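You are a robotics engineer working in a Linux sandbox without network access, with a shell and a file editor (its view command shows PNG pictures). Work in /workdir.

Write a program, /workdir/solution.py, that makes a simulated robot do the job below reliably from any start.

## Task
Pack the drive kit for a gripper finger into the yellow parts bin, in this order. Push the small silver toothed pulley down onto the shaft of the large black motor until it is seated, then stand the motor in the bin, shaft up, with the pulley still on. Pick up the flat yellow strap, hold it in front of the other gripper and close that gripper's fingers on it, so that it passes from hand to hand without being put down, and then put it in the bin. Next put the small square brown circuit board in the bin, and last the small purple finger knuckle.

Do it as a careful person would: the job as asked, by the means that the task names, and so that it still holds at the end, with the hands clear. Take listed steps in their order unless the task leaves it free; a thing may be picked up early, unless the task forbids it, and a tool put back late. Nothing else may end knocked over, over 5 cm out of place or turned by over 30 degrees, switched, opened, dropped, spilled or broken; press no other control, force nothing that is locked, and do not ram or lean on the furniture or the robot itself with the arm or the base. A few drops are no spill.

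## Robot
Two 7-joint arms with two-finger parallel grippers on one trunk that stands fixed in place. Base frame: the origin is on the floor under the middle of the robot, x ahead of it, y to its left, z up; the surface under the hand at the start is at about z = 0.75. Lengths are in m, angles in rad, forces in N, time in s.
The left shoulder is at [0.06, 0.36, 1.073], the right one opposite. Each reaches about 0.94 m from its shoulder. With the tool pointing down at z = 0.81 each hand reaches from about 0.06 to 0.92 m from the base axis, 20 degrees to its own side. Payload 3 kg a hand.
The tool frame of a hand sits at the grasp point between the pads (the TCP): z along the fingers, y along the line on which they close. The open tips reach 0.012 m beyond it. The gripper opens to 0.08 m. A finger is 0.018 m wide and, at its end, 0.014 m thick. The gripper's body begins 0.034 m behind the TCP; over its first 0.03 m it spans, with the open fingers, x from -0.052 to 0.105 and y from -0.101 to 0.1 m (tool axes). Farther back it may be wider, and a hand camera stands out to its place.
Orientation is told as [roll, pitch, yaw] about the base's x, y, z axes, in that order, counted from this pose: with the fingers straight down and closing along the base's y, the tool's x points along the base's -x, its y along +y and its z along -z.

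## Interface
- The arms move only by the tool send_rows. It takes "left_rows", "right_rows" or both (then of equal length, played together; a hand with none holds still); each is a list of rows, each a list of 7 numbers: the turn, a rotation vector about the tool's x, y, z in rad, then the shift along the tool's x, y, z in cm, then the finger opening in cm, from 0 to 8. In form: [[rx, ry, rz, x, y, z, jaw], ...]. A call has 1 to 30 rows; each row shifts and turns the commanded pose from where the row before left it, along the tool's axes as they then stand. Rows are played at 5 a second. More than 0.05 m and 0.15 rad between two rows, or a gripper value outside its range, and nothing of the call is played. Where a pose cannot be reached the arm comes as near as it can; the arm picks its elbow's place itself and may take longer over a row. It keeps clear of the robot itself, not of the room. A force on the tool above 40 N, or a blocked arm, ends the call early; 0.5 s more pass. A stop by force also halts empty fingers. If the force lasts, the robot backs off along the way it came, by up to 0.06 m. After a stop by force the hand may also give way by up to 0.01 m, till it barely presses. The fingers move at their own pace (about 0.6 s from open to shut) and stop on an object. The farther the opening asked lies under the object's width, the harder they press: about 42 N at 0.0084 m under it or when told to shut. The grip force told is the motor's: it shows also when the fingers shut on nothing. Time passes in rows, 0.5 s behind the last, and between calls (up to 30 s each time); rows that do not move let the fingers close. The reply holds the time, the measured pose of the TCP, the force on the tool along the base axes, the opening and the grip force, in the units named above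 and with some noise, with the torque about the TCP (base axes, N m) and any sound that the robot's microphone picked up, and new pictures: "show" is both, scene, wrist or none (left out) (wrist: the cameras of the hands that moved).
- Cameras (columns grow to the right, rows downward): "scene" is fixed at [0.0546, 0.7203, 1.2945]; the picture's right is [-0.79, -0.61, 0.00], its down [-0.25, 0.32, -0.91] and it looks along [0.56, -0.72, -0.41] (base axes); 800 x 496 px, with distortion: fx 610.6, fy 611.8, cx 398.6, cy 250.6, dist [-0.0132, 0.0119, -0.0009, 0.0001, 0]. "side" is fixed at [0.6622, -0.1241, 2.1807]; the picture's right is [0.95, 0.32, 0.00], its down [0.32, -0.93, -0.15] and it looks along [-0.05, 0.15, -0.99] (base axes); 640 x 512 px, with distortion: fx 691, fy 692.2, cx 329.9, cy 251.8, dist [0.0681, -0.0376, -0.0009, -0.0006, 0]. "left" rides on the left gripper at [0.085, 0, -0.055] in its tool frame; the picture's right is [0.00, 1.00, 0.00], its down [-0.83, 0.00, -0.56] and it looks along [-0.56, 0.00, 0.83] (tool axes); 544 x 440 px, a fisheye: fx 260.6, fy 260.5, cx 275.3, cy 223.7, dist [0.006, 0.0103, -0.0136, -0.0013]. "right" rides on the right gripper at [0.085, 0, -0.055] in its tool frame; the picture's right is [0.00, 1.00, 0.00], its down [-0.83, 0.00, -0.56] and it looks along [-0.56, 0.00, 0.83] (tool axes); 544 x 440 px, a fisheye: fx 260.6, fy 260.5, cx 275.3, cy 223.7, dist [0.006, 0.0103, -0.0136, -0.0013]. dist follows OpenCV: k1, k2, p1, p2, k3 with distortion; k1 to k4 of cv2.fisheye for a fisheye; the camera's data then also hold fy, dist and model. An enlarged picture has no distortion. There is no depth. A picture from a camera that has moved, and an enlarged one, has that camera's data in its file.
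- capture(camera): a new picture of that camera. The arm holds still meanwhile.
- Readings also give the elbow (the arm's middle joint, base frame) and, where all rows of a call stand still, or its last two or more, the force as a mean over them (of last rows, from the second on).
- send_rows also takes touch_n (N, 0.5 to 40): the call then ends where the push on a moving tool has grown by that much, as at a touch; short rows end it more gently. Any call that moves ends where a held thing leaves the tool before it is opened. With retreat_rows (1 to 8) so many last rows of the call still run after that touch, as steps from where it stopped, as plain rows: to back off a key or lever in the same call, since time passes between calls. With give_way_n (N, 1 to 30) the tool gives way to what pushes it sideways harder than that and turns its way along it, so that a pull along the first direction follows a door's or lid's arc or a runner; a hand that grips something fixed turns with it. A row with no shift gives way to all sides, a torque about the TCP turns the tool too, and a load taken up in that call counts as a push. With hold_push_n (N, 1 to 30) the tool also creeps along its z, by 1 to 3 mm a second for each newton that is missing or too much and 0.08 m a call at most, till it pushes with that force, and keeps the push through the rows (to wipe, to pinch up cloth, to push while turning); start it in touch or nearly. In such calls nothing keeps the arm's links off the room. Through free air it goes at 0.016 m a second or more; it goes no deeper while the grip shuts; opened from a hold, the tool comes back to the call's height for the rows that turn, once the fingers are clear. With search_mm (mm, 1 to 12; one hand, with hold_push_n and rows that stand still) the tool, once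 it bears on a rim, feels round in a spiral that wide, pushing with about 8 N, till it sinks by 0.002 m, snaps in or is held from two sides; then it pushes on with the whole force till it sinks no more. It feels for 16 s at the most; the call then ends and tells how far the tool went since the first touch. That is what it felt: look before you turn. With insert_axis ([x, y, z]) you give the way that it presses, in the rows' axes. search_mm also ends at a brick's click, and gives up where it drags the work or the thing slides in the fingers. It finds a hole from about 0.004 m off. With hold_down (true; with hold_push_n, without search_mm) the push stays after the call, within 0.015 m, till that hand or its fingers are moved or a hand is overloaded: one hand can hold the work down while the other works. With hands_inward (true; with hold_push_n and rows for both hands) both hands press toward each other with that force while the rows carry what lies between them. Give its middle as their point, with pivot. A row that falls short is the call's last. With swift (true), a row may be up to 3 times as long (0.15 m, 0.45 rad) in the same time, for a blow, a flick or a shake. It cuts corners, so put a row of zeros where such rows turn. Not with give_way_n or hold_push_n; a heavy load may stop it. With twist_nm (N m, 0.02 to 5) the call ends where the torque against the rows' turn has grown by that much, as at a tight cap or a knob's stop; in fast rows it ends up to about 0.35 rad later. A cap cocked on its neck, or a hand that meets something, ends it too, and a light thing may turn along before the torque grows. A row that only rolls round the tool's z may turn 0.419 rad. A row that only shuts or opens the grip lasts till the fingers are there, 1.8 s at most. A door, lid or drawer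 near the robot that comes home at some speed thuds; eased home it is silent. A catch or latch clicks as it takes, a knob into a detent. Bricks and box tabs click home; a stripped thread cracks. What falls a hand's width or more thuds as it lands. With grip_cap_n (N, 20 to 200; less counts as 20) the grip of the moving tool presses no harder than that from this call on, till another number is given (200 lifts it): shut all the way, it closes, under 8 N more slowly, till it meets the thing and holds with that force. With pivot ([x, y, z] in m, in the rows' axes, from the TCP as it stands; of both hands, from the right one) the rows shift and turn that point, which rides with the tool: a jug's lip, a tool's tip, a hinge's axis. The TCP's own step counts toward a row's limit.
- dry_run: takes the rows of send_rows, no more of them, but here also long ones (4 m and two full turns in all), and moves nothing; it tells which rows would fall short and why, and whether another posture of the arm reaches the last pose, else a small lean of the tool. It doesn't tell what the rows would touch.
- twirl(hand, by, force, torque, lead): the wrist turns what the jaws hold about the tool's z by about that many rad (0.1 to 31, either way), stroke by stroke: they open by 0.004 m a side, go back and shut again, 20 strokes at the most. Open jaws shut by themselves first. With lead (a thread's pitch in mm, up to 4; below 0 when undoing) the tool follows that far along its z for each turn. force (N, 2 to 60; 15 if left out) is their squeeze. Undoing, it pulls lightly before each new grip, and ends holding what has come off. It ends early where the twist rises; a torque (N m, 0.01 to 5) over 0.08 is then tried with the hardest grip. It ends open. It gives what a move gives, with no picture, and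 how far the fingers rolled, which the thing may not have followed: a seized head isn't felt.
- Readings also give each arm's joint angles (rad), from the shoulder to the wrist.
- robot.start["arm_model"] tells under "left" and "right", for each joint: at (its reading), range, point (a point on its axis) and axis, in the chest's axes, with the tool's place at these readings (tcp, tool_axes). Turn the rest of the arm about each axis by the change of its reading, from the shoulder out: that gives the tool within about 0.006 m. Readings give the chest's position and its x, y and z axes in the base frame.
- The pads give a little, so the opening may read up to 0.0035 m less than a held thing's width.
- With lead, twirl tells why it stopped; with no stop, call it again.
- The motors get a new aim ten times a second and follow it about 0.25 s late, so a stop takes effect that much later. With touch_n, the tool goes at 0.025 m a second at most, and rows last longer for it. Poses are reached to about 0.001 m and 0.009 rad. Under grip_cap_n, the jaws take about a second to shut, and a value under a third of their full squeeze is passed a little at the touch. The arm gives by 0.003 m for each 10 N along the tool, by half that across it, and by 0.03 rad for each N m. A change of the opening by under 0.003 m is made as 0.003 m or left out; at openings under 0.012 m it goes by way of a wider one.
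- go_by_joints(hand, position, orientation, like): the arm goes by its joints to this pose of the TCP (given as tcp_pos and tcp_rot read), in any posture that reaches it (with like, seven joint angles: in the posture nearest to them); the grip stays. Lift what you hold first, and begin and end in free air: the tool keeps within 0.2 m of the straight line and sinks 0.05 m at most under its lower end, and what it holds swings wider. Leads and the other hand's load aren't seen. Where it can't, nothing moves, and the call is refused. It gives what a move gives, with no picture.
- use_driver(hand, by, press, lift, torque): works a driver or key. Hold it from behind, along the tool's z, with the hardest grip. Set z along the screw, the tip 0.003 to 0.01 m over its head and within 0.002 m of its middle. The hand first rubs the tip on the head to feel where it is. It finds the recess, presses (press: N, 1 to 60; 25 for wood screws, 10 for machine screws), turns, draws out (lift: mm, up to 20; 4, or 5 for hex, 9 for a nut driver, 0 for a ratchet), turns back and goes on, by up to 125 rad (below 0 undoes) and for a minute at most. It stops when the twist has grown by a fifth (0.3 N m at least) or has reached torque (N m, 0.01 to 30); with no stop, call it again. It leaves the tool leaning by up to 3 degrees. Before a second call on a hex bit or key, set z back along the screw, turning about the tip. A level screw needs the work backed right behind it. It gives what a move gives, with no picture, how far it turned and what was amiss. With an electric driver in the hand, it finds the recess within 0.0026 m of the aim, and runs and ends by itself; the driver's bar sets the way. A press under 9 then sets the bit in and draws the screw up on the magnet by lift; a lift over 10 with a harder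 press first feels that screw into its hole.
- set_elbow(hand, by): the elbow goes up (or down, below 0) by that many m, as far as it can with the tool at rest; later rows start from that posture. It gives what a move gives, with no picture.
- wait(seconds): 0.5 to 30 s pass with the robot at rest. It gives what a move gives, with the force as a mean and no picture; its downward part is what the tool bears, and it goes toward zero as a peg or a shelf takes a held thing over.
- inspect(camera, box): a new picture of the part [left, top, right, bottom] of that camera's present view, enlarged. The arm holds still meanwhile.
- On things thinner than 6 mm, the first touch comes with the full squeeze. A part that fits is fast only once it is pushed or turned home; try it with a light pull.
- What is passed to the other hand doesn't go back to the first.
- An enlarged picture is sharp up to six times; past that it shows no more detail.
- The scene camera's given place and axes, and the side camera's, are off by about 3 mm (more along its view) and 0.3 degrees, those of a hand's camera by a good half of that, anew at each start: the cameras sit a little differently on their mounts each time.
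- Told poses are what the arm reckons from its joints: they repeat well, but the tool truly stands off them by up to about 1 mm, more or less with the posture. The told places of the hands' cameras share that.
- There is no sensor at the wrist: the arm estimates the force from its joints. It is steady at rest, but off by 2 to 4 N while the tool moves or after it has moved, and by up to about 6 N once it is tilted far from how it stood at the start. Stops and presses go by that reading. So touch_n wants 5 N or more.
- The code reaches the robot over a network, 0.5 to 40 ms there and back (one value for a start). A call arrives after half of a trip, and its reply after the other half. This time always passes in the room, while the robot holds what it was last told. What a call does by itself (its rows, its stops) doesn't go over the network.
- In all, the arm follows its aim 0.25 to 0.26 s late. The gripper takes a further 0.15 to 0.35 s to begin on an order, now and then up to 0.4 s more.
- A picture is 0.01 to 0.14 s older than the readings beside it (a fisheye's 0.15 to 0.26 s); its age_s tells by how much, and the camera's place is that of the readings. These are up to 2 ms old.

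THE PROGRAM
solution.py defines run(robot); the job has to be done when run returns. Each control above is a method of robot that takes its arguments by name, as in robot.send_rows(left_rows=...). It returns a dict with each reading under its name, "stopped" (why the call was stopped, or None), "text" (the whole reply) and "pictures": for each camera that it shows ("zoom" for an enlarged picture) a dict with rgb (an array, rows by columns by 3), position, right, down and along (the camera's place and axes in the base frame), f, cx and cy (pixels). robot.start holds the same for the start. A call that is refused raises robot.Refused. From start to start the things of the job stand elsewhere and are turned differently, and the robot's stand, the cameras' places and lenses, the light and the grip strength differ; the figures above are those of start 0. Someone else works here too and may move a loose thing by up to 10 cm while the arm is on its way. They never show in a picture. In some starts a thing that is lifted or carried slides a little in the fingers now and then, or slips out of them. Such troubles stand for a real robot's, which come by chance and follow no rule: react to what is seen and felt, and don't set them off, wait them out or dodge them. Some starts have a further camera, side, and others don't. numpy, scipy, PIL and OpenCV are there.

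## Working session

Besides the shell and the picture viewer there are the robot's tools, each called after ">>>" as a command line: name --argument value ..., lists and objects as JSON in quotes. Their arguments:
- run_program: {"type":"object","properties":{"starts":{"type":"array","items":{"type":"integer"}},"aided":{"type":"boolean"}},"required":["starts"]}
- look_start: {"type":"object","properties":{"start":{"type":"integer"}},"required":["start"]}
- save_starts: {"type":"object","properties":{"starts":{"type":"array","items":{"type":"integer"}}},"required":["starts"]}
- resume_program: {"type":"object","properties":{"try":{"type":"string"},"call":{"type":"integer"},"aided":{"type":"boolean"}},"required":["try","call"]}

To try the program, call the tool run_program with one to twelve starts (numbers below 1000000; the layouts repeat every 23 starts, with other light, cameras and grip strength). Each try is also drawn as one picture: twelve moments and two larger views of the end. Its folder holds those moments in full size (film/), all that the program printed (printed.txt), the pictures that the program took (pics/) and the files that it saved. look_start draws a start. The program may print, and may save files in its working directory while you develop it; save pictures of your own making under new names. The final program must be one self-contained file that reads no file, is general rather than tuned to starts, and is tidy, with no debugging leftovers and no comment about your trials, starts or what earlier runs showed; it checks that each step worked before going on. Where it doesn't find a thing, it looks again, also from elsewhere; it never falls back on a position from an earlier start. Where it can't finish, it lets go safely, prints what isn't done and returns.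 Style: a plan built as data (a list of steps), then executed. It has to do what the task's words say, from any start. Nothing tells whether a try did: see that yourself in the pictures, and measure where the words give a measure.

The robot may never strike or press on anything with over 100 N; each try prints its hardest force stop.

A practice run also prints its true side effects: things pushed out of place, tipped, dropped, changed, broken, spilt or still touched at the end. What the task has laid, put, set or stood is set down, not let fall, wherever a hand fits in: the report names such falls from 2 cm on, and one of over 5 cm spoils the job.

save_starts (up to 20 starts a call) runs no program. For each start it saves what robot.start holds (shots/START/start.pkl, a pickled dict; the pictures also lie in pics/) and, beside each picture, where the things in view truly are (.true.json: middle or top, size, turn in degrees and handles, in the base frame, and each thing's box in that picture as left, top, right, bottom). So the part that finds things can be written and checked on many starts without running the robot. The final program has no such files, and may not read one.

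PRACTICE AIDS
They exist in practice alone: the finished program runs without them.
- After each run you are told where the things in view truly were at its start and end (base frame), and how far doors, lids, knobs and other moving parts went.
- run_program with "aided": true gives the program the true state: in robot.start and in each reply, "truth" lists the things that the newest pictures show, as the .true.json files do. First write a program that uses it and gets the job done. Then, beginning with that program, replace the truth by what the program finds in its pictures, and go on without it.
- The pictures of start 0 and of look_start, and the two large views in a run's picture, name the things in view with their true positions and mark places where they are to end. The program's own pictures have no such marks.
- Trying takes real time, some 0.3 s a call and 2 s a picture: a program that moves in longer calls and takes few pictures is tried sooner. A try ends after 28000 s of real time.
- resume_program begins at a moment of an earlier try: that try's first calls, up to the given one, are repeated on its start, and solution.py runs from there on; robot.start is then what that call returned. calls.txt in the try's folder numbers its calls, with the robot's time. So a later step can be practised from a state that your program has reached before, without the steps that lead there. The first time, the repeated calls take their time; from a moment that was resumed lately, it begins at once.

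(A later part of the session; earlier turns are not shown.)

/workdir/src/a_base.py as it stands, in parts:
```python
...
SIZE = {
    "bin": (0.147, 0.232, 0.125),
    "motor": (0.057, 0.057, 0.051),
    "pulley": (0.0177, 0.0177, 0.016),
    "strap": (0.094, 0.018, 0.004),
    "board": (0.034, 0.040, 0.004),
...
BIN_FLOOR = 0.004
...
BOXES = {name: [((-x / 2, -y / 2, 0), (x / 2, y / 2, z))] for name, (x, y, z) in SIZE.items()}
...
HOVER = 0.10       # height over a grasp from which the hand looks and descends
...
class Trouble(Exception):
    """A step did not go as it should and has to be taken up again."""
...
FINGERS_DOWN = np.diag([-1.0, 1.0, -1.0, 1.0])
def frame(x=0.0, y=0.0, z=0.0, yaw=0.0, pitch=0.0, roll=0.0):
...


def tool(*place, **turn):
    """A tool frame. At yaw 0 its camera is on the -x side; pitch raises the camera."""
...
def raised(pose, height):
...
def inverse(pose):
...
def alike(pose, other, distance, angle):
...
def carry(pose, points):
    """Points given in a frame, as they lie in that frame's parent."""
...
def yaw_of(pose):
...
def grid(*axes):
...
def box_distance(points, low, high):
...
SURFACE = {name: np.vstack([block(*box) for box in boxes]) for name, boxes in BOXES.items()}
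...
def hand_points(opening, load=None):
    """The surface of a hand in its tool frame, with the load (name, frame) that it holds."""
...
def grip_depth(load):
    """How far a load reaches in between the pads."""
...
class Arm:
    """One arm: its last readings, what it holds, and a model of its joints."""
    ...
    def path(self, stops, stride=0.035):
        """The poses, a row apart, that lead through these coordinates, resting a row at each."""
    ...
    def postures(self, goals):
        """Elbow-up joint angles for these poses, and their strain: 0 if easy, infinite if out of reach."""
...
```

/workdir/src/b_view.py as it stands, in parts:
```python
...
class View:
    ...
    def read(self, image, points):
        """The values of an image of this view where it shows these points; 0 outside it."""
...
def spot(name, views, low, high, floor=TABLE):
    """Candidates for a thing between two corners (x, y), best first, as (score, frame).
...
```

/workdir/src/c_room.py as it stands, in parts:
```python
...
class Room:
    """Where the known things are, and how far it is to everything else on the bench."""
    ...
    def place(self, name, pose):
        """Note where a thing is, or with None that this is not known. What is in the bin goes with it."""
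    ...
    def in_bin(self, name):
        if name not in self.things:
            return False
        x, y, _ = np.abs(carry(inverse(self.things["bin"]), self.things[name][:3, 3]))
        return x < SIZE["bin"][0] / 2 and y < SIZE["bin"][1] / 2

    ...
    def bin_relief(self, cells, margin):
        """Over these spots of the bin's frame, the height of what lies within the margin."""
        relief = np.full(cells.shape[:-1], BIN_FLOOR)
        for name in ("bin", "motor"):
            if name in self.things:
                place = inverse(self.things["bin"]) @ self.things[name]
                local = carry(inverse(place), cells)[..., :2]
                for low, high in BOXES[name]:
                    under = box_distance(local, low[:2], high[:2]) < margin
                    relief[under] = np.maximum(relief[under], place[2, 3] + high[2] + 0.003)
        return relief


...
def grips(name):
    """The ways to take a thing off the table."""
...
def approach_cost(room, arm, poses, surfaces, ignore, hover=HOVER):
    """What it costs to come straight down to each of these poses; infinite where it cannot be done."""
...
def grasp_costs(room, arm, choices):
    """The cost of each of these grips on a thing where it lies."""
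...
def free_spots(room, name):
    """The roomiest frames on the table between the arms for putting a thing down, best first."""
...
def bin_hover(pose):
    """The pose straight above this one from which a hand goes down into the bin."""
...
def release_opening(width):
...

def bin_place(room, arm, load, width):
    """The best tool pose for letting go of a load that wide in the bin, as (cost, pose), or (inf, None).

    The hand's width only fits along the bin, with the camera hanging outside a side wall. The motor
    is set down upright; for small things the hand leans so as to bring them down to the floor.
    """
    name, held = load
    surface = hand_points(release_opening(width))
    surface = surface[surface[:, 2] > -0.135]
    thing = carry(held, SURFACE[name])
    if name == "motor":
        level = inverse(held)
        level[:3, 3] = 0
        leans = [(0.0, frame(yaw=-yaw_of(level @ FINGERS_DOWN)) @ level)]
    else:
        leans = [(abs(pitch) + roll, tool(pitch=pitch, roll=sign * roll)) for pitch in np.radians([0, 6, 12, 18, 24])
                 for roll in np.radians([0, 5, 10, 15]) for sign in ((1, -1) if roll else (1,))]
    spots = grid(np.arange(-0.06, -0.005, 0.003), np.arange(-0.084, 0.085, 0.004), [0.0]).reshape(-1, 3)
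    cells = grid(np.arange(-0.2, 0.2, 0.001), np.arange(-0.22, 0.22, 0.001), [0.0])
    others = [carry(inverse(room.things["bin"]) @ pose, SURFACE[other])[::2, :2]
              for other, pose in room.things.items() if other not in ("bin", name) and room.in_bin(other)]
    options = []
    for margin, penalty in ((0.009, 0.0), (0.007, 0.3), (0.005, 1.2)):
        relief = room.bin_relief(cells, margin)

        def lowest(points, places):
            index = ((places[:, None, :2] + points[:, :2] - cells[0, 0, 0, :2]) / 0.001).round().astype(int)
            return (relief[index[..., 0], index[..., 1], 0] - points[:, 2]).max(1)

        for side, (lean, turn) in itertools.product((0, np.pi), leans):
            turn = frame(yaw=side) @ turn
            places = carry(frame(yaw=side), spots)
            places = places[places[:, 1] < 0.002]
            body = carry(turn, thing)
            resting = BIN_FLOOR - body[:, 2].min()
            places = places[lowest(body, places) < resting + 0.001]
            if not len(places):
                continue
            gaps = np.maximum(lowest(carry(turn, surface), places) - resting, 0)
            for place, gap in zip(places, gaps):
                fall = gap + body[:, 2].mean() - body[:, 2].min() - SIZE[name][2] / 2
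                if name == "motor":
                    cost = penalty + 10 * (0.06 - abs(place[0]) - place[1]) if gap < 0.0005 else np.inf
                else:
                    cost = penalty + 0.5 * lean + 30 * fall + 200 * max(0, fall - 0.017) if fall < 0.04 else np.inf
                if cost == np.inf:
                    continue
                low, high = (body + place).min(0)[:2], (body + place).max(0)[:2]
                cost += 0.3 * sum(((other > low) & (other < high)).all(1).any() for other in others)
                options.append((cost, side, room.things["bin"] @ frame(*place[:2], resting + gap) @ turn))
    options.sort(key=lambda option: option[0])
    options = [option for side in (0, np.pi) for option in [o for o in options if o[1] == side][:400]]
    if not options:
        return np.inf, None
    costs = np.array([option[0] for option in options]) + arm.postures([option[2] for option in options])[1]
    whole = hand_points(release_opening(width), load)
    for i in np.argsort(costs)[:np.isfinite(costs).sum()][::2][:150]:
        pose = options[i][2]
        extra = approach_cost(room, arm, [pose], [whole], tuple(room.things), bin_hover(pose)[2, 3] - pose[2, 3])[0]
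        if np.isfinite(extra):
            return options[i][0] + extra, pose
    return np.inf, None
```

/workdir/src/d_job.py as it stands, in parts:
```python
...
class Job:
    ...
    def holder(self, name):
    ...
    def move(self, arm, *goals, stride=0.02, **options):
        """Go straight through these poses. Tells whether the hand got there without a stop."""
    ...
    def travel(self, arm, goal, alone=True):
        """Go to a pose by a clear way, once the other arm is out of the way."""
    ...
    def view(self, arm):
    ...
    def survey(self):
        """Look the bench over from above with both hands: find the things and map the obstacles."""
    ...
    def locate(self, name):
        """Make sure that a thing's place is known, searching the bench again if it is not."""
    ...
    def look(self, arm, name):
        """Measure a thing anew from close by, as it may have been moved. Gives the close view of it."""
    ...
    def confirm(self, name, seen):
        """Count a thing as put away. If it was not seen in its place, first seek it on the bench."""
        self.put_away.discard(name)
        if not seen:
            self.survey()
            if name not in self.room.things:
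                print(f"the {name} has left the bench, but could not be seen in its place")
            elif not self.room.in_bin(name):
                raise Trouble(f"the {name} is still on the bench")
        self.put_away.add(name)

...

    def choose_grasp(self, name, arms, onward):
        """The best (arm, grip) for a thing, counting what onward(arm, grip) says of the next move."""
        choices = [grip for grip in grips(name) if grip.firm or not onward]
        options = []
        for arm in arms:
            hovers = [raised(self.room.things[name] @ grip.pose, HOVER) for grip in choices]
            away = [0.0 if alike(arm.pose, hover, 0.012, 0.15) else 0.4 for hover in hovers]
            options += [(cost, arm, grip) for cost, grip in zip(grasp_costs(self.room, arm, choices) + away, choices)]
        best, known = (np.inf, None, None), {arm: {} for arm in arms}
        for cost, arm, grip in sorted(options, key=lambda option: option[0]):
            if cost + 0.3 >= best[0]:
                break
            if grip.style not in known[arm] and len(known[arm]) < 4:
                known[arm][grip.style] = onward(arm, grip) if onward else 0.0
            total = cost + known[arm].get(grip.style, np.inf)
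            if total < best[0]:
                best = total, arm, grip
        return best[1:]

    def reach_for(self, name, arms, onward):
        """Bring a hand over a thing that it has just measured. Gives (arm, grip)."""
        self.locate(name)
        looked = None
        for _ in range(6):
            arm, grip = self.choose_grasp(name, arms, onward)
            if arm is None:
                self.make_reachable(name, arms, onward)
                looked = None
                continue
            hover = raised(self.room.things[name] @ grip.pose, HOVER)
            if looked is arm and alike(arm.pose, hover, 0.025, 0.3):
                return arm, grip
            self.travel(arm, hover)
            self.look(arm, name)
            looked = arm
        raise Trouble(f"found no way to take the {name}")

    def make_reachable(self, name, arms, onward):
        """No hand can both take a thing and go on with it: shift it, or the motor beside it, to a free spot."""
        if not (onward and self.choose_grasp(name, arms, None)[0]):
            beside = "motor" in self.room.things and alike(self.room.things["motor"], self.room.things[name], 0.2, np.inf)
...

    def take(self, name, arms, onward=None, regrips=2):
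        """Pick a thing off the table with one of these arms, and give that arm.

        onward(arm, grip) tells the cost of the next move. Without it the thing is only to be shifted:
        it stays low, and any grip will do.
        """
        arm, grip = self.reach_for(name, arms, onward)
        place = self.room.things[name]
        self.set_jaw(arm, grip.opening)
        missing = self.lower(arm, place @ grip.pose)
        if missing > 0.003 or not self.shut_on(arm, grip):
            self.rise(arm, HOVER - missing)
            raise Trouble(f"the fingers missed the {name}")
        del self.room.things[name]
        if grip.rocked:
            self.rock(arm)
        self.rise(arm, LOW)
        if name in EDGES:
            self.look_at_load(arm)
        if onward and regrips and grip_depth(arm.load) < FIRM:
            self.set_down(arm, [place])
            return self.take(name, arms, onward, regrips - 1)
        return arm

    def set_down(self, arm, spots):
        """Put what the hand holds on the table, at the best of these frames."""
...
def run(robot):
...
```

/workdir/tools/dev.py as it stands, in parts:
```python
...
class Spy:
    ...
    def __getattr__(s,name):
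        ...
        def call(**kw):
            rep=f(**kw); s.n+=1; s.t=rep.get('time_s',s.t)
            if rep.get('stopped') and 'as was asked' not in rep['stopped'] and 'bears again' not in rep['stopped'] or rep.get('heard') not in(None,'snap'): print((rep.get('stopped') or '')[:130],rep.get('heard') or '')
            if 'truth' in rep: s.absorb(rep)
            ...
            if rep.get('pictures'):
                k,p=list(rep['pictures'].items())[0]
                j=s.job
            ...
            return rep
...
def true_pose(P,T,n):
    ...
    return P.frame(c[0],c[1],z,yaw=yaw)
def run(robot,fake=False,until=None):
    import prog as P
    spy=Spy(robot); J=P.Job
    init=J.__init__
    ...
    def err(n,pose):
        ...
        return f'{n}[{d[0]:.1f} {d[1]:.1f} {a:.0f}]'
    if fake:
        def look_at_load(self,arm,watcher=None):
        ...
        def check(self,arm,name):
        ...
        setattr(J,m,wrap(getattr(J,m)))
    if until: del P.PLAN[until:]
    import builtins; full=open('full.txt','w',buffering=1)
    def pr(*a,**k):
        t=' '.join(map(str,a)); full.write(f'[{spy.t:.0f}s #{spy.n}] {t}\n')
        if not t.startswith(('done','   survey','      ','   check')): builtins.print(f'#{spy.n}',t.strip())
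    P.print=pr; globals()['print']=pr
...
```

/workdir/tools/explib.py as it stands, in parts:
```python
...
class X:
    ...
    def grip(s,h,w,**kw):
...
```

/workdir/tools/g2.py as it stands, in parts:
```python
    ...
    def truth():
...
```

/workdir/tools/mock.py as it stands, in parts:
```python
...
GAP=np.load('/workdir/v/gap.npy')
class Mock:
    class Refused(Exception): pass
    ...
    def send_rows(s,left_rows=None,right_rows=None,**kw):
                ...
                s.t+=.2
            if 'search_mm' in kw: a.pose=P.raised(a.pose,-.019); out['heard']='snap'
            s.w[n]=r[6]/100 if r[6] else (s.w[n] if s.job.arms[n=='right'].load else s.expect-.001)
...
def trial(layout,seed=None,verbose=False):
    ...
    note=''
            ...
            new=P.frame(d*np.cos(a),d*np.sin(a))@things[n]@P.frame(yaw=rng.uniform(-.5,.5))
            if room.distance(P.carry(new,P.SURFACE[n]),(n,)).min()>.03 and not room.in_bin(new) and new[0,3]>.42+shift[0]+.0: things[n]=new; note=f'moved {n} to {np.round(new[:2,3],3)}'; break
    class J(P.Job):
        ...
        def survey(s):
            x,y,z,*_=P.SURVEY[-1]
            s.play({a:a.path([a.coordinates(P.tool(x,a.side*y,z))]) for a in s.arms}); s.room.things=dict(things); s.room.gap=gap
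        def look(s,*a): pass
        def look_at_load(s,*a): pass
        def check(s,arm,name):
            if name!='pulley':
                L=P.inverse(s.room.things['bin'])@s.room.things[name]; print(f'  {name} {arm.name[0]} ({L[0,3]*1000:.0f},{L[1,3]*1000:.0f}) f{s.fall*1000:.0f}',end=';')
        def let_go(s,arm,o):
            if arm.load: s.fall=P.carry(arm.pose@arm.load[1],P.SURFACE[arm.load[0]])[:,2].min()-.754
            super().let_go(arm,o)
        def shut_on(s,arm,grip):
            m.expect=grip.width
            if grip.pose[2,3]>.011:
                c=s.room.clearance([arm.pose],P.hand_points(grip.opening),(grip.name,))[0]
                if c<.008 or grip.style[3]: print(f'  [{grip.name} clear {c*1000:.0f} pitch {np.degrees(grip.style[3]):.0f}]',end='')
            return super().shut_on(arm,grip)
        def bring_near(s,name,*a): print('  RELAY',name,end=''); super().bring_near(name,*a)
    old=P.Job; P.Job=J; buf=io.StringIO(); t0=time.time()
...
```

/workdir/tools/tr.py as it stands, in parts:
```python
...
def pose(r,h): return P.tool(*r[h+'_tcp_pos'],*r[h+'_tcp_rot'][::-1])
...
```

```bash
cd /workdir && python - <<'EOF'
s=open('src/c_room.py').read()
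s=s.replace('''        if name not in self.things:
            return False
        x, y, _''','''        if name not in self.things or "bin" not in self.things:
            return False
        x, y, _''')
open('src/c_room.py','w').write(s)
s=open('src/d_job.py').read()
s=s.replace('''        if not seen:
            self.survey()
            if name not in self.room.things:
''','''        if not seen:
            expected = self.room.things.get(name)
            self.survey()
            if name not in self.room.things:
                self.room.place(name, expected)
''')
open('src/d_job.py','w').write(s)

s=open('tools/dev.py').read()
a=s.index('    if fake:'); b=s.index('    if until:')
s=s[:a]+'''    for m in ('look','look_at_load','survey','seen_in_bin','put_in_bin','push_home','let_go'):
        def wrap(f,m=m):
            def g(self,*a,**k):
                old=spy.tag; spy.tag={'look':lambda:'look '+a[1],'seen_in_bin':lambda:'check '+a[0],'put_in_bin':lambda:'look bin','look_at_load':lambda:'load '+a[0].load[0]}.get(m,lambda:m)()
                try:
                    n0=spy.n; t0=spy.t; before=a[0].load if m in('look_at_load','let_go') else None
                    if m=='let_go' and before and before[0] not in('pulley',) and self.room.in_bin(before[0]):
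                        print('   release',before[0],a[0].name,'centre',round(P.carry(a[0].pose@before[1],(0,0,P.SIZE[before[0]][2]/2))[2]*1000-754-P.SIZE[before[0]][2]*500))
                    r=f(self,*a,**k)
                    if spy.truth and m=='survey': print('   survey',*[err(n,p) for n,p in self.room.things.items()])
                    if m=='survey' and len(self.room.things)+len(self.put_away-set(self.room.things))+sum(bool(x.load) for x in self.arms)<6: print('survey found only',list(self.room.things))
                    if spy.truth and m=='look': print('      ',a[0].name,err(a[1],self.room.things[a[1]]))
                    if m=='look_at_load':
                        n,h=a[0].load; mid=(0,0,P.SIZE[n][2]/2); c=P.carry(h,mid)*1000; d=P.grip_depth(a[0].load)*1000
                        e=np.round(c-P.carry(P.inverse(a[0].pose),spy.truth[n]['centre'])*1000,1) if n in spy.truth else ''
                        print('      ' if d>5.5 and h is not before[1] else 'LOAD',n,a[0].name[0],'unclear'*(h is before[1]),np.round(c,1),f'tilt {np.degrees(np.arctan2(h[0,2],-h[2,2])):.0f} depth {d:.1f} moved',np.round(c-P.carry(before[1],mid)*1000,1),'err',e)
                    if m=='push_home': print('      ' if r else 'PUSH','push',r,f'{spy.n-n0} calls {spy.t-t0:.0f}s',np.round((P.inverse(a[1])@a[0].pose)[:3,3]*1000,1))
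                    if m=='seen_in_bin' and not r: print('NOT SEEN',a[0])
                    return r
                finally: spy.tag=old
            return g
        setattr(J,m,wrap(getattr(J,m)))
'''+s[b:]
s=s.replace("('done','   survey','      ','   check')","('done','   ')").replace("def run(robot,fake=False,until=None):","def run(robot,until=None):")
s=s.replace("rep.get('heard') not in(None,'snap')","rep.get('heard') not in(None,'snap')")
open('tools/dev.py','w').write(s)

s=open('tools/mock.py').read()
s=s.replace("if 'search_mm' in kw: a.pose=P.raised(a.pose,-.019); out['heard']='snap'","if 'hold_push_n' in kw: out['heard']='snap'")
s=s.replace("and not room.in_bin(new)","and np.abs(P.carry(P.inverse(things['bin']),new[:3,3])[:2]/(.075,.117)).max()>1")
s=s.replace('''        def check(s,arm,name):
            if name!='pulley':
                L=P.inverse(s.room.things['bin'])@s.room.things[name]; print(f'  {name} {arm.name[0]} ({L[0,3]*1000:.0f},{L[1,3]*1000:.0f}) f{s.fall*1000:.0f}',end=';')
        def let_go(s,arm,o):
            if arm.load: s.fall=P.carry(arm.pose@arm.load[1],P.SURFACE[arm.load[0]])[:,2].min()-.754
''','''        def view(s,*a): pass
        def enlarge(s,*a): pass
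        def let_go(s,arm,o):
            if arm.load and s.room.in_bin(arm.load[0]):
                name=arm.load[0]; fall=P.carry(arm.pose@arm.load[1],P.SURFACE[name])[:,2].mean()-.754-P.SURFACE[name][:,2].mean()
                L=P.inverse(s.room.things['bin'])@s.room.things[name]; print(f'  {name[:2]} {arm.name[0]} ({L[0,3]*1000:.0f},{L[1,3]*1000:.0f}) f{fall*1000:.0f}',end=';')
''')
s=s.replace("def bring_near(s,name,*a): print('  RELAY',name,end=''); super().bring_near(name,*a)","def make_reachable(s,name,*a): print('  RELAY',name,end=''); super().make_reachable(name,*a)")
s=s.replace("class Mock:","for f in('bin_stays','shows_pulley_on','shows_strap_at','shows_colour_in'): setattr(P,f,lambda *a:True)\nP.refine=lambda n,v,g,b:(1,g)\nclass Mock:")
s=s.replace("s.room.things=dict(things); s.room.gap=gap","s.room.gap=gap; s.surveys+=1; s.room.things.update({n:p for n,p in things.items() if n not in s.put_away and not s.holder(n) and n not in s.room.things})")
s=s.replace("if grip.pose[2,3]>.011:","if grip.name!='strap' or grip.style[1]==0:")
s=s.replace("if c<.008 or grip.style[3]: print(f'  [{grip.name} clear {c*1000:.0f} pitch {np.degrees(grip.style[3]):.0f}]',end='')","if c<.008 or grip.style[3] or not grip.firm: print(f'  [{grip.name} clear {c*1000:.0f} pitch {np.degrees(grip.style[3]):.0f}{\" weak\"*(not grip.firm)}]',end='')")
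open('tools/mock.py','w').write(s)
EOF
cat > build.sh <<'EOF'
#!/bin/sh
# usage: build.sh dev|final [until]
cd /workdir; cat src/a_base.py src/b_view.py src/c_room.py src/d_job.py > prog.py
case $1 in
 final) cp prog.py solution.py;;
 dev) printf 'import sys\nsys.path.insert(0,"/workdir/tools")\nimport dev\ndef run(robot): dev.run(robot,until=%s)\n' ${2:-None} > solution.py;;
esac
EOF
./build.sh dev; export OMP_NUM_THREADS=1; (python tools/mock.py -1 0 1 2 3 4 5 6 7 8 9 10 11 > v/m1.txt 2>&1 & python tools/mock.py -1 12 13 14 15 16 17 18 19 20 21 22 > v/m2.txt 2>&1; wait); cat v/m1.txt v/m2.txt
```

```text
Still running in the background as job /tmp/bash_jobs.1000/961fcae6d333 (pid 4330).
```

```bash
cat /tmp/bash_jobs.1000/961fcae6d333/stdout /tmp/bash_jobs.1000/961fcae6d333/stderr | cut -c1-330
```

```text
0  254s cpu 73s [motor clear 30 pitch 16] mo l (-33,-12) f-3; st l (9,-65) f18; RELAY board [board clear 5 pitch 0 weak] reset right bo l (37,-62) f22; [knuckle clear 19 pitch -12] kn l (38,-33) f23; reset left
1  241s cpu 62s mo l (-24,-12) f-3; st l (9,-65) f19; RELAY board [board clear 49 pitch 0 weak] bo l (33,-57) f24; [knuckle clear 18 pitch 12] kn l (33,-25) f22; reset left
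2  223s cpu 52s [pulley clear 6 pitch 12] mo r (24,-12) f-3; reset right st l (-9,-65) f19; bo l (-31,-57) f25; kn l (-33,-53) f24;
3  280s cpu 71s RELAY motor [motor clear 23 pitch -15] reset right mo l (-24,-12) f-3; st l (9,-65) f19; RELAY board [board clear 28 pitch 0 weak] bo l (33,-57) f24; [knuckle clear 11 pitch 24] kn l (30,-33) f21;
4  231s cpu 57s mo l (-24,-12) f-3; reset left reset right st l (9,-65) f19; bo r (32,-53) f32; kn l (42,-21) f24;
5  277s cpu 78s [pulley clear 6 pitch 0] [motor clear 8 pitch 16] mo l (-33,-12) f-3; RELAY strap reset left [strap clear 27 pitch 0 weak] reset right st l (9,-65) f18; RELAY board [board clear 28 pitch 0 weak] bo l (30,-21) f27; kn l (43,-71) f21;
6  262s cpu 68s [motor clear 62 pitch 16] mo l (-30,-12) f-3; reset left st l (5,-60) f26; RELAY board [board clear 12 pitch 0 weak] bo r (27,-53) f27; kn l (34,-33) f24; reset left
7  229s cpu 50s mo l (-24,-12) f-3; st l (9,-65) f19; bo l (33,-57) f24; kn l (33,-29) f24;
8  1225s cpu 209s [motor clear 27 pitch 16] mo r (15,-40) f-3; RELAY strap RELAY strap RELAY strap RELAY strap RELAY strap RELAY strappass the strap from hand to hand: found no way to take the strap RELAY strap RELAY strap RELAY strap RELAY strap RELAY strap RELAY strappass the strap from hand to hand: found no way to take the s
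9  261s cpu 82s mo l (-24,-12) f-3; st l (9,-65) f19; RELAY board bo l (37,-62) f22; kn l (33,-37) f24;
10  220s cpu 61s mo r (-14,-12) f-3; st l (15,-61) f20; bo l (40,-57) f25; [knuckle clear 10 pitch -12] kn l (45,-25) f23; reset left
11  241s cpu 82s [motor clear 30 pitch 8] mo l (30,-12) f-3; reset right st l (-9,-65) f18; bo l (-27,-21) f27; [knuckle clear 28 pitch 12] kn l (-43,-72) f19;
12  204s cpu 58s mo l (-24,-12) f-3; st l (9,-65) f19; bo l (37,-62) f22; [knuckle clear 14 pitch -12] kn l (38,-21) f23; reset left
13  260s cpu 65s mo l (24,-12) f-3; reset right st l (-9,-65) f19; RELAY board bo l (-33,-57) f24; kn l (-42,-33) f24; reset left
14  288s cpu 75s RELAY motor [motor clear 20 pitch -15] reset right mo l (-24,-12) f-3; reset left st l (9,-65) f19; bo l (33,-57) f24; RELAY knuckle [knuckle clear 16 pitch -12] kn l (33,-29) f24; reset left
15  251s cpu 69s RELAY pulley mo l (-24,-12) f-3; st r (9,-65) f19; bo r (33,-57) f24; reset right kn l (42,-21) f24; reset left
16  215s cpu 70s mo r (-24,-12) f-3; st l (9,-65) f19; bo l (37,-62) f22; kn l (42,-21) f24;
17  256s cpu 74s RELAY pulley mo l (-24,-12) f-3; st r (9,-65) f19; bo l (33,-57) f24; kn l (42,-21) f24;
18  248s cpu 60s mo l (-24,-12) f-3; st l (-2,-77) f37; RELAY board [board clear 10 pitch 0 weak] bo r (33,-57) f24; kn l (-27,-78) f37; reset left
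19  266s cpu 82s [motor clear 166 pitch 8] mo l (-30,-12) f-3; reset left st l (9,-65) f18; RELAY board bo l (27,-33) f27; kn l (43,-67) f21;
20  219s cpu 81s mo l (-24,-12) f-3; st l (9,-65) f19; bo l (33,-57) f24; kn l (42,-21) f24; reset left
21  210s cpu 59s mo r (24,-24) f-3; reset right st l (-15,-69) f21; bo l (-33,-21) f25; kn l (-33,-49) f24;
22  250s cpu 75s mo l (-14,-12) f-3; RELAY strap [strap clear 19 pitch 0 weak] st l (15,-61) f20; bo l (40,-57) f25; kn l (42,-21) f24; reset left
```

```bash
cd /workdir && cat > tools/p2.py <<'EOF'
import sys; sys.path.insert(0,'/workdir/tools')
from mock import *
for layout in map(int,sys.argv[1:]):
    T=truth(layout); T={dev.NAMES[k]:v for k,v in T.items() if k in dev.NAMES}|{'head':T['camera head']}
    shift=np.array(T['head']['centre'][:2])-(.793,-.314); st=pickle.load(open(f'/workdir/shots/{layout}/start.pkl','rb'))
    room=P.Room(); room.gap=ndimage.shift(GAP,(shift[0]/.008,shift[1]/.008,0),order=1,mode='nearest'); b=room.things['bin']=dev.true_pose(P,T,'bin'); o=[]
    for h in('left','right'):
        a=P.Arm(h,st)
        for side in(0,np.pi):
            s=1 if side==0 else -1
            poses=[b@P.frame(-.024*s,-.012,.051,yaw=side)@P.tool(),b@P.frame(-.04*s,-.055,.042,yaw=side)@P.tool(pitch=.3),b@P.frame(-.04*s,-.02,.042,yaw=side)@P.tool(pitch=.3)]
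            o.append(f"{h[0]}{'-' if s>0 else '+'} {np.round(P.approach_cost(room,a,poses,[P.hand_points(.04)]*3,('bin',),.16),1)}{'' if np.isfinite(a.postures(poses)[1]).all() else 'IK'}")
    print(layout,np.round(b[:2,3],2),round(np.degrees(P.yaw_of(b))),*o)
EOF
python tools/p2.py $(seq 0 22)
```

```text
0 [0.69 0.22] -155 l- [0. 0. 0.] l+ [0. 0. 0.] r- [inf inf inf]IK r+ [inf inf inf]IK
1 [0.73 0.15] -118 l- [0. 0. 0.] l+ [0. 0. 0.] r- [inf inf inf]IK r+ [inf inf inf]IK
2 [0.79 0.01] -158 l- [inf 0.  0.3]IK l+ [0.3 0.4 inf]IK r- [inf inf inf]IK r+ [0.7 inf inf]IK
3 [0.74 0.16] -9 l- [0. 0. 0.] l+ [0. 0. 0.] r- [inf inf inf]IK r+ [inf inf inf]IK
4 [0.64 0.24] 31 l- [0. 0. 0.] l+ [0. 0. 0.] r- [inf inf inf]IK r+ [inf inf inf]IK
5 [0.73 0.16] -5 l- [0. 0. 0.] l+ [0. 0. 0.] r- [inf inf inf]IK r+ [inf inf inf]IK
6 [0.73 0.11] -38 l- [0. 0. 0.] l+ [0.6 0.6 0.7] r- [inf 0.1 inf]IK r+ [inf 0.  0.8]IK
7 [0.65 0.22] -84 l- [0. 0. 0.] l+ [0.7 0.1 0.1] r- [inf inf inf]IK r+ [inf inf inf]IK
8 [0.71 0.15] -14 l- [0. 0. 0.] l+ [0. 0. 0.] r- [inf 0.8 inf]IK r+ [inf 0.1 1.2]IK
9 [0.77 0.11] -99 l- [0. 0. 0.] l+ [0.4 0.  0. ] r- [inf inf inf]IK r+ [inf inf inf]IK
10 [0.72 0.09] 69 l- [0.1 0.  0. ] l+ [0.  0.4 0.1] r- [0.4 inf inf]IK r+ [inf inf inf]IK
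11 [0.68 0.31] 100 l- [0.6 0.  0. ] l+ [0. 0. 0.] r- [inf inf inf]IK r+ [inf inf inf]IK
12 [0.69 0.19] -150 l- [0. 0. 0.] l+ [0. 0. 0.] r- [inf inf inf]IK r+ [inf inf inf]IK
13 [0.65 0.21] 163 l- [0.1 0.4 0.2] l+ [0. 0. 0.] r- [inf inf inf]IK r+ [inf inf inf]IK
14 [0.76 0.16] -92 l- [0. 0. 0.] l+ [0.6 0.1 0.1] r- [inf inf inf]IK r+ [inf inf inf]IK
15 [0.65 0.06] -19 l- [0. 0. 0.] l+ [0. 0. 0.] r- [0. 0. 0.] r+ [0. 0. 0.]
16 [0.68 0.17] 67 l- [0. 0. 0.] l+ [0. 0. 0.] r- [inf inf inf]IK r+ [inf inf inf]IK
17 [0.66 0.13] -2 l- [0. 0. 0.] l+ [0. 0. 0.] r- [0.  0.  0.4] r+ [0.5 0.  0. ]
18 [0.66 0.05] -55 l- [0. 0. 0.] l+ [inf inf inf]IK r- [0. 0. 0.] r+ [0. 0. 0.]
19 [0.75 0.19] -90 l- [0. 0. 0.] l+ [0.6 0.1 0.1] r- [inf inf inf]IK r+ [inf inf inf]IK
20 [0.7  0.18] -137 l- [0. 0. 0.] l+ [0. 0. 0.] r- [inf inf inf]IK r+ [inf inf inf]IK
21 [0.66 0.18] -72 l- [0. 0. 0.] l+ [inf inf 0.8]IK r- [inf 0.6 0.8]IK r+ [0.3 0.  0.7]
22 [0.74 0.12] 2 l- [0.  0.1 0. ] l+ [0. 0. 0.] r- [inf inf inf]IK r+ [inf 1.1 inf]IK
```

```bash
cd /workdir && python - <<'EOF'
s=open('src/c_room.py').read()
s=s.replace("place[2, 3] + high[2] + 0.003)","place[2, 3] + high[2] + 0.001)")
a=s.index('def bin_place(')
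s=s[:a]+'''def bin_place(room, arm, load, width):
    """The best tool pose for letting go of a load that wide in the bin, as (cost, pose), or (inf, None).

    The hand's width only fits along the bin, with the camera hanging outside a side wall. The motor
    is set down upright, against a side and halfway back, which leaves room for the hand beside it.
    For the small things the hand leans, so as to bring them as near to the floor as it can.
    """
    name, held = load
    hand = hand_points(release_opening(width))
    hand = hand[hand[:, 2] > -0.135]
    if name == "motor":
        level = inverse(held)
        level[:3, 3] = 0
        leans = [(0.0, frame(yaw=-yaw_of(level @ FINGERS_DOWN)) @ level)]
    else:
        leans = [(pitch + abs(roll), tool(pitch=pitch, roll=roll)) for pitch in np.radians(range(0, 31, 6))
                 for roll in np.radians(range(0, 16, 5))]
    cells = grid(np.arange(-0.2, 0.2, 0.001), np.arange(-0.22, 0.22, 0.001), [0.0])[:, :, 0]
    beneath = [(inverse(room.things[other]) @ room.things["bin"], BOXES[other][0])
               for other in ("strap", "board") if room.in_bin(other)]
    options = {1: [], -1: []}
    for margin, penalty in ((0.009, 0.0), (0.007, 0.3), (0.005, 1.2)):
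        relief = room.bin_relief(cells, margin)

        def lowest(points, places):
            index = ((places[:, None, :2] - cells[0, 0, :2] + points[:, :2]) * 1000 + 0.5).astype(int)
            return (relief[index[..., 0], index[..., 1]] - points[:, 2]).max(1)

        for side, (lean, turn) in itertools.product(options, leans):
            mirror = np.diag([1, side, 1, 1])
            turn = frame(yaw=np.pi * (side < 0)) @ mirror @ turn @ mirror if lean else frame(yaw=np.pi * (side < 0)) @ turn
            body = carry(turn @ held, SURFACE[name])
            resting = BIN_FLOOR - body[:, 2].min()
            places = grid(side * np.arange(-0.06, -0.005, 0.003), np.arange(-0.084, 0.002, 0.004), [0.0]).reshape(-1, 3)
            places = places[lowest(body, places) < resting + 0.001]
            places[:, 2] = np.maximum(lowest(carry(turn, hand), places), resting)
            if name == "motor":
                costs = 10 * (0.06 - abs(places[:, 0]) - places[:, 1]) + 150 * np.maximum(0, -0.018 - places[:, 1])
                costs[places[:, 2] > resting + 0.0005] = np.inf
            else:
                feet = places + body.mean(0) - (0, 0, SIZE[name][2] / 2)
                falls = feet[:, 2] - BIN_FLOOR
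                for local, (low, high) in beneath:
                    falls -= high[2] * (box_distance(carry(local, feet)[:, :2], low[:2], high[:2]) == 0)
                costs = np.where(falls < 0.04, 0.5 * lean + 30 * falls + 200 * np.maximum(0, falls - 0.017), np.inf)
            options[side] += [(penalty + cost, place, turn) for cost, place in zip(costs, places) if cost < np.inf]

    options = [option for some in options.values() for option in sorted(some, key=lambda option: option[0])[:400]]
    if not options:
        return np.inf, None
    poses = [room.things["bin"] @ frame(*place) @ turn for _, place, turn in options]
    costs = [option[0] for option in options] + arm.postures(poses)[1]
    whole = hand_points(release_opening(width), load)
    for i in np.argsort(costs)[:np.isfinite(costs).sum()][:300:2]:
        extra = approach_cost(room, arm, [poses[i]], [whole], tuple(room.things), (bin_hover(poses[i]) - poses[i])[2, 3])[0]
        if np.isfinite(extra):
            return options[i][0] + extra, poses[i]
    return np.inf, None


'''
s=s.replace('''        leans = [(pitch + abs(roll), tool(pitch=pitch, roll=roll)) for pitch in np.radians(range(0, 31, 6))
                 for roll in np.radians(range(0, 16, 5))]''','''        leans = [(pitch + abs(roll), tool(pitch=pitch, roll=roll)) for pitch in np.radians(range(0, 31, 6))
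                 for roll in np.radians(range(-15, 16, 5))]''')
s=s.replace('''            mirror = np.diag([1, side, 1, 1])
            turn = frame(yaw=np.pi * (side < 0)) @ mirror @ turn @ mirror if lean else frame(yaw=np.pi * (side < 0)) @ turn
''','''            turn = frame(yaw=np.pi * (side < 0)) @ turn
''')
open('src/c_room.py','w').write(s)
s=open('src/d_job.py').read()
a=s.index('    def choose_grasp('); b=s.index('    def take(')
s=s[:a]+'''    def choose_grasp(self, name, arms, onward):
        """The best (cost, arm, grip) for a thing, counting what onward(arm, grip) says of the next move."""
        choices = [grip for grip in grips(name) if grip.firm or not onward]
        options = []
        for arm in arms:
            hovers = [raised(self.room.things[name] @ grip.pose, HOVER) for grip in choices]
            away = [0.0 if alike(arm.pose, hover, 0.012, 0.15) else 0.4 for hover in hovers]
            options += [(cost, arm, grip) for cost, grip in zip(grasp_costs(self.room, arm, choices) + away, choices)]
        best, known = (np.inf, None, None), {arm: {} for arm in arms}
        for cost, arm, grip in sorted(options, key=lambda option: option[0]):
            if cost + 0.3 >= best[0]:
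                break
            if grip.style not in known[arm] and len(known[arm]) < 4:
                known[arm][grip.style] = onward(arm, grip) if onward else 0.0
            total = cost + known[arm].get(grip.style, np.inf)
            if total < best[0]:
                best = total, arm, grip
        return best

    def reach_for(self, name, arms, onward):
        """Bring a hand over a thing that it has just measured. Gives (arm, grip).

        Where no hand can both take the thing and go on well with it, it is first shifted to a free spot.
        """
        self.locate(name)
        looked, shifts = None, 0
        for _ in range(7):
            cost, arm, grip = self.choose_grasp(name, arms, onward)
            awkward = onward and not shifts and not looked and cost > DETOUR and self.choose_grasp(name, arms, None)[1]
            if arm is None or awkward and cost > DETOUR + min(onward(other, grips(name)[0]) for other in arms):
                if shifts == 2:
                    break
                self.make_reachable(name, arms, onward)
                looked, shifts = None, shifts + 1
                continue
            hover = raised(self.room.things[name] @ grip.pose, HOVER)
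            if looked is arm and alike(arm.pose, hover, 0.025, 0.3):
                return arm, grip
            self.travel(arm, hover)
            self.look(arm, name)
            looked = arm
        raise Trouble(f"found no way to take the {name}")

    def make_reachable(self, name, arms, onward):
        """Shift a thing to a free spot between the arms, or else the motor that blocks the way to the pulley."""
        if not (onward and self.choose_grasp(name, arms, None)[1]):
            beside = "motor" in self.room.things and alike(self.room.things["motor"], self.room.things[name], 0.2, np.inf)
            if name != "pulley" or not beside:
                self.room.place(name, None)
                raise Trouble(f"no hand can get at the {name}")
            name = "motor"
        spots = [spot for spot in free_spots(self.room, name) if not alike(spot, self.room.things[name], 0.04, np.inf)]
        self.set_down(self.take(name, arms), spots)

'''+s[b:]
open('src/d_job.py','w').write(s)
s=open('src/a_base.py').read()
s=s.replace('''ROOMY = ''','''DETOUR = 2.5       # cost of shifting a thing on the bench before it is taken for good
ROOMY = ''')
open('src/a_base.py','w').write(s)
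EOF
./build.sh dev; export OMP_NUM_THREADS=1; (python tools/mock.py -1 8 18 4 6 > v/m1.txt 2>&1 & python tools/mock.py -1 21 2 5 0 > v/m2.txt 2>&1; wait); cat v/m1.txt v/m2.txt | cut -c1-330
```

```text
8  230s cpu 35s [motor clear 27 pitch 16] mo r (15,-16) f-3; st l (-15,-65) f19; reset left bo r (-38,-57) f24; kn r (-34,-64) f24;
18  292s cpu 53s mo l (-24,-12) f-3; RELAY strap reset right st r (9,-65) f17; RELAY board [board clear 10 pitch 0 weak] bo r (33,-57) f22; reset right kn l (24,-64) f27; reset left
4  229s cpu 39s mo l (-24,-12) f-3; reset left reset right st l (9,-65) f17; bo r (34,-57) f30; kn l (28,-60) f24;
6  283s cpu 56s [motor clear 62 pitch 16] mo l (-33,-12) f-3; RELAY strap reset left reset left st r (0,-61) f18; RELAY board [board clear 12 pitch 0 weak] bo r (24,-53) f25; reset right kn l (31,-64) f24; reset left
21  226s cpu 52s [motor clear 19 pitch 16] mo l (-33,-12) f-3; st l (0,-65) f17; bo l (37,-62) f20; kn l (38,-62) f25;
2  256s cpu 55s RELAY pulley [pulley clear 6 pitch 12] mo r (24,-12) f-3; st l (-9,-61) f18; bo l (-31,-57) f23; kn l (-31,-64) f24;
5  277s cpu 57s [pulley clear 6 pitch 0] [motor clear 8 pitch 16] mo l (-33,-12) f-3; RELAY strap reset left [strap clear 27 pitch 0 weak] reset right st l (9,-65) f17; RELAY board [board clear 28 pitch 0 weak] bo l (37,-62) f20; kn l (28,-60) f24;
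0  254s cpu 53s [motor clear 30 pitch 16] mo l (-33,-12) f-3; st l (9,-65) f17; RELAY board [board clear 5 pitch 0 weak] reset right bo l (37,-62) f20; [knuckle clear 19 pitch -12] kn l (29,-64) f23; reset left
```

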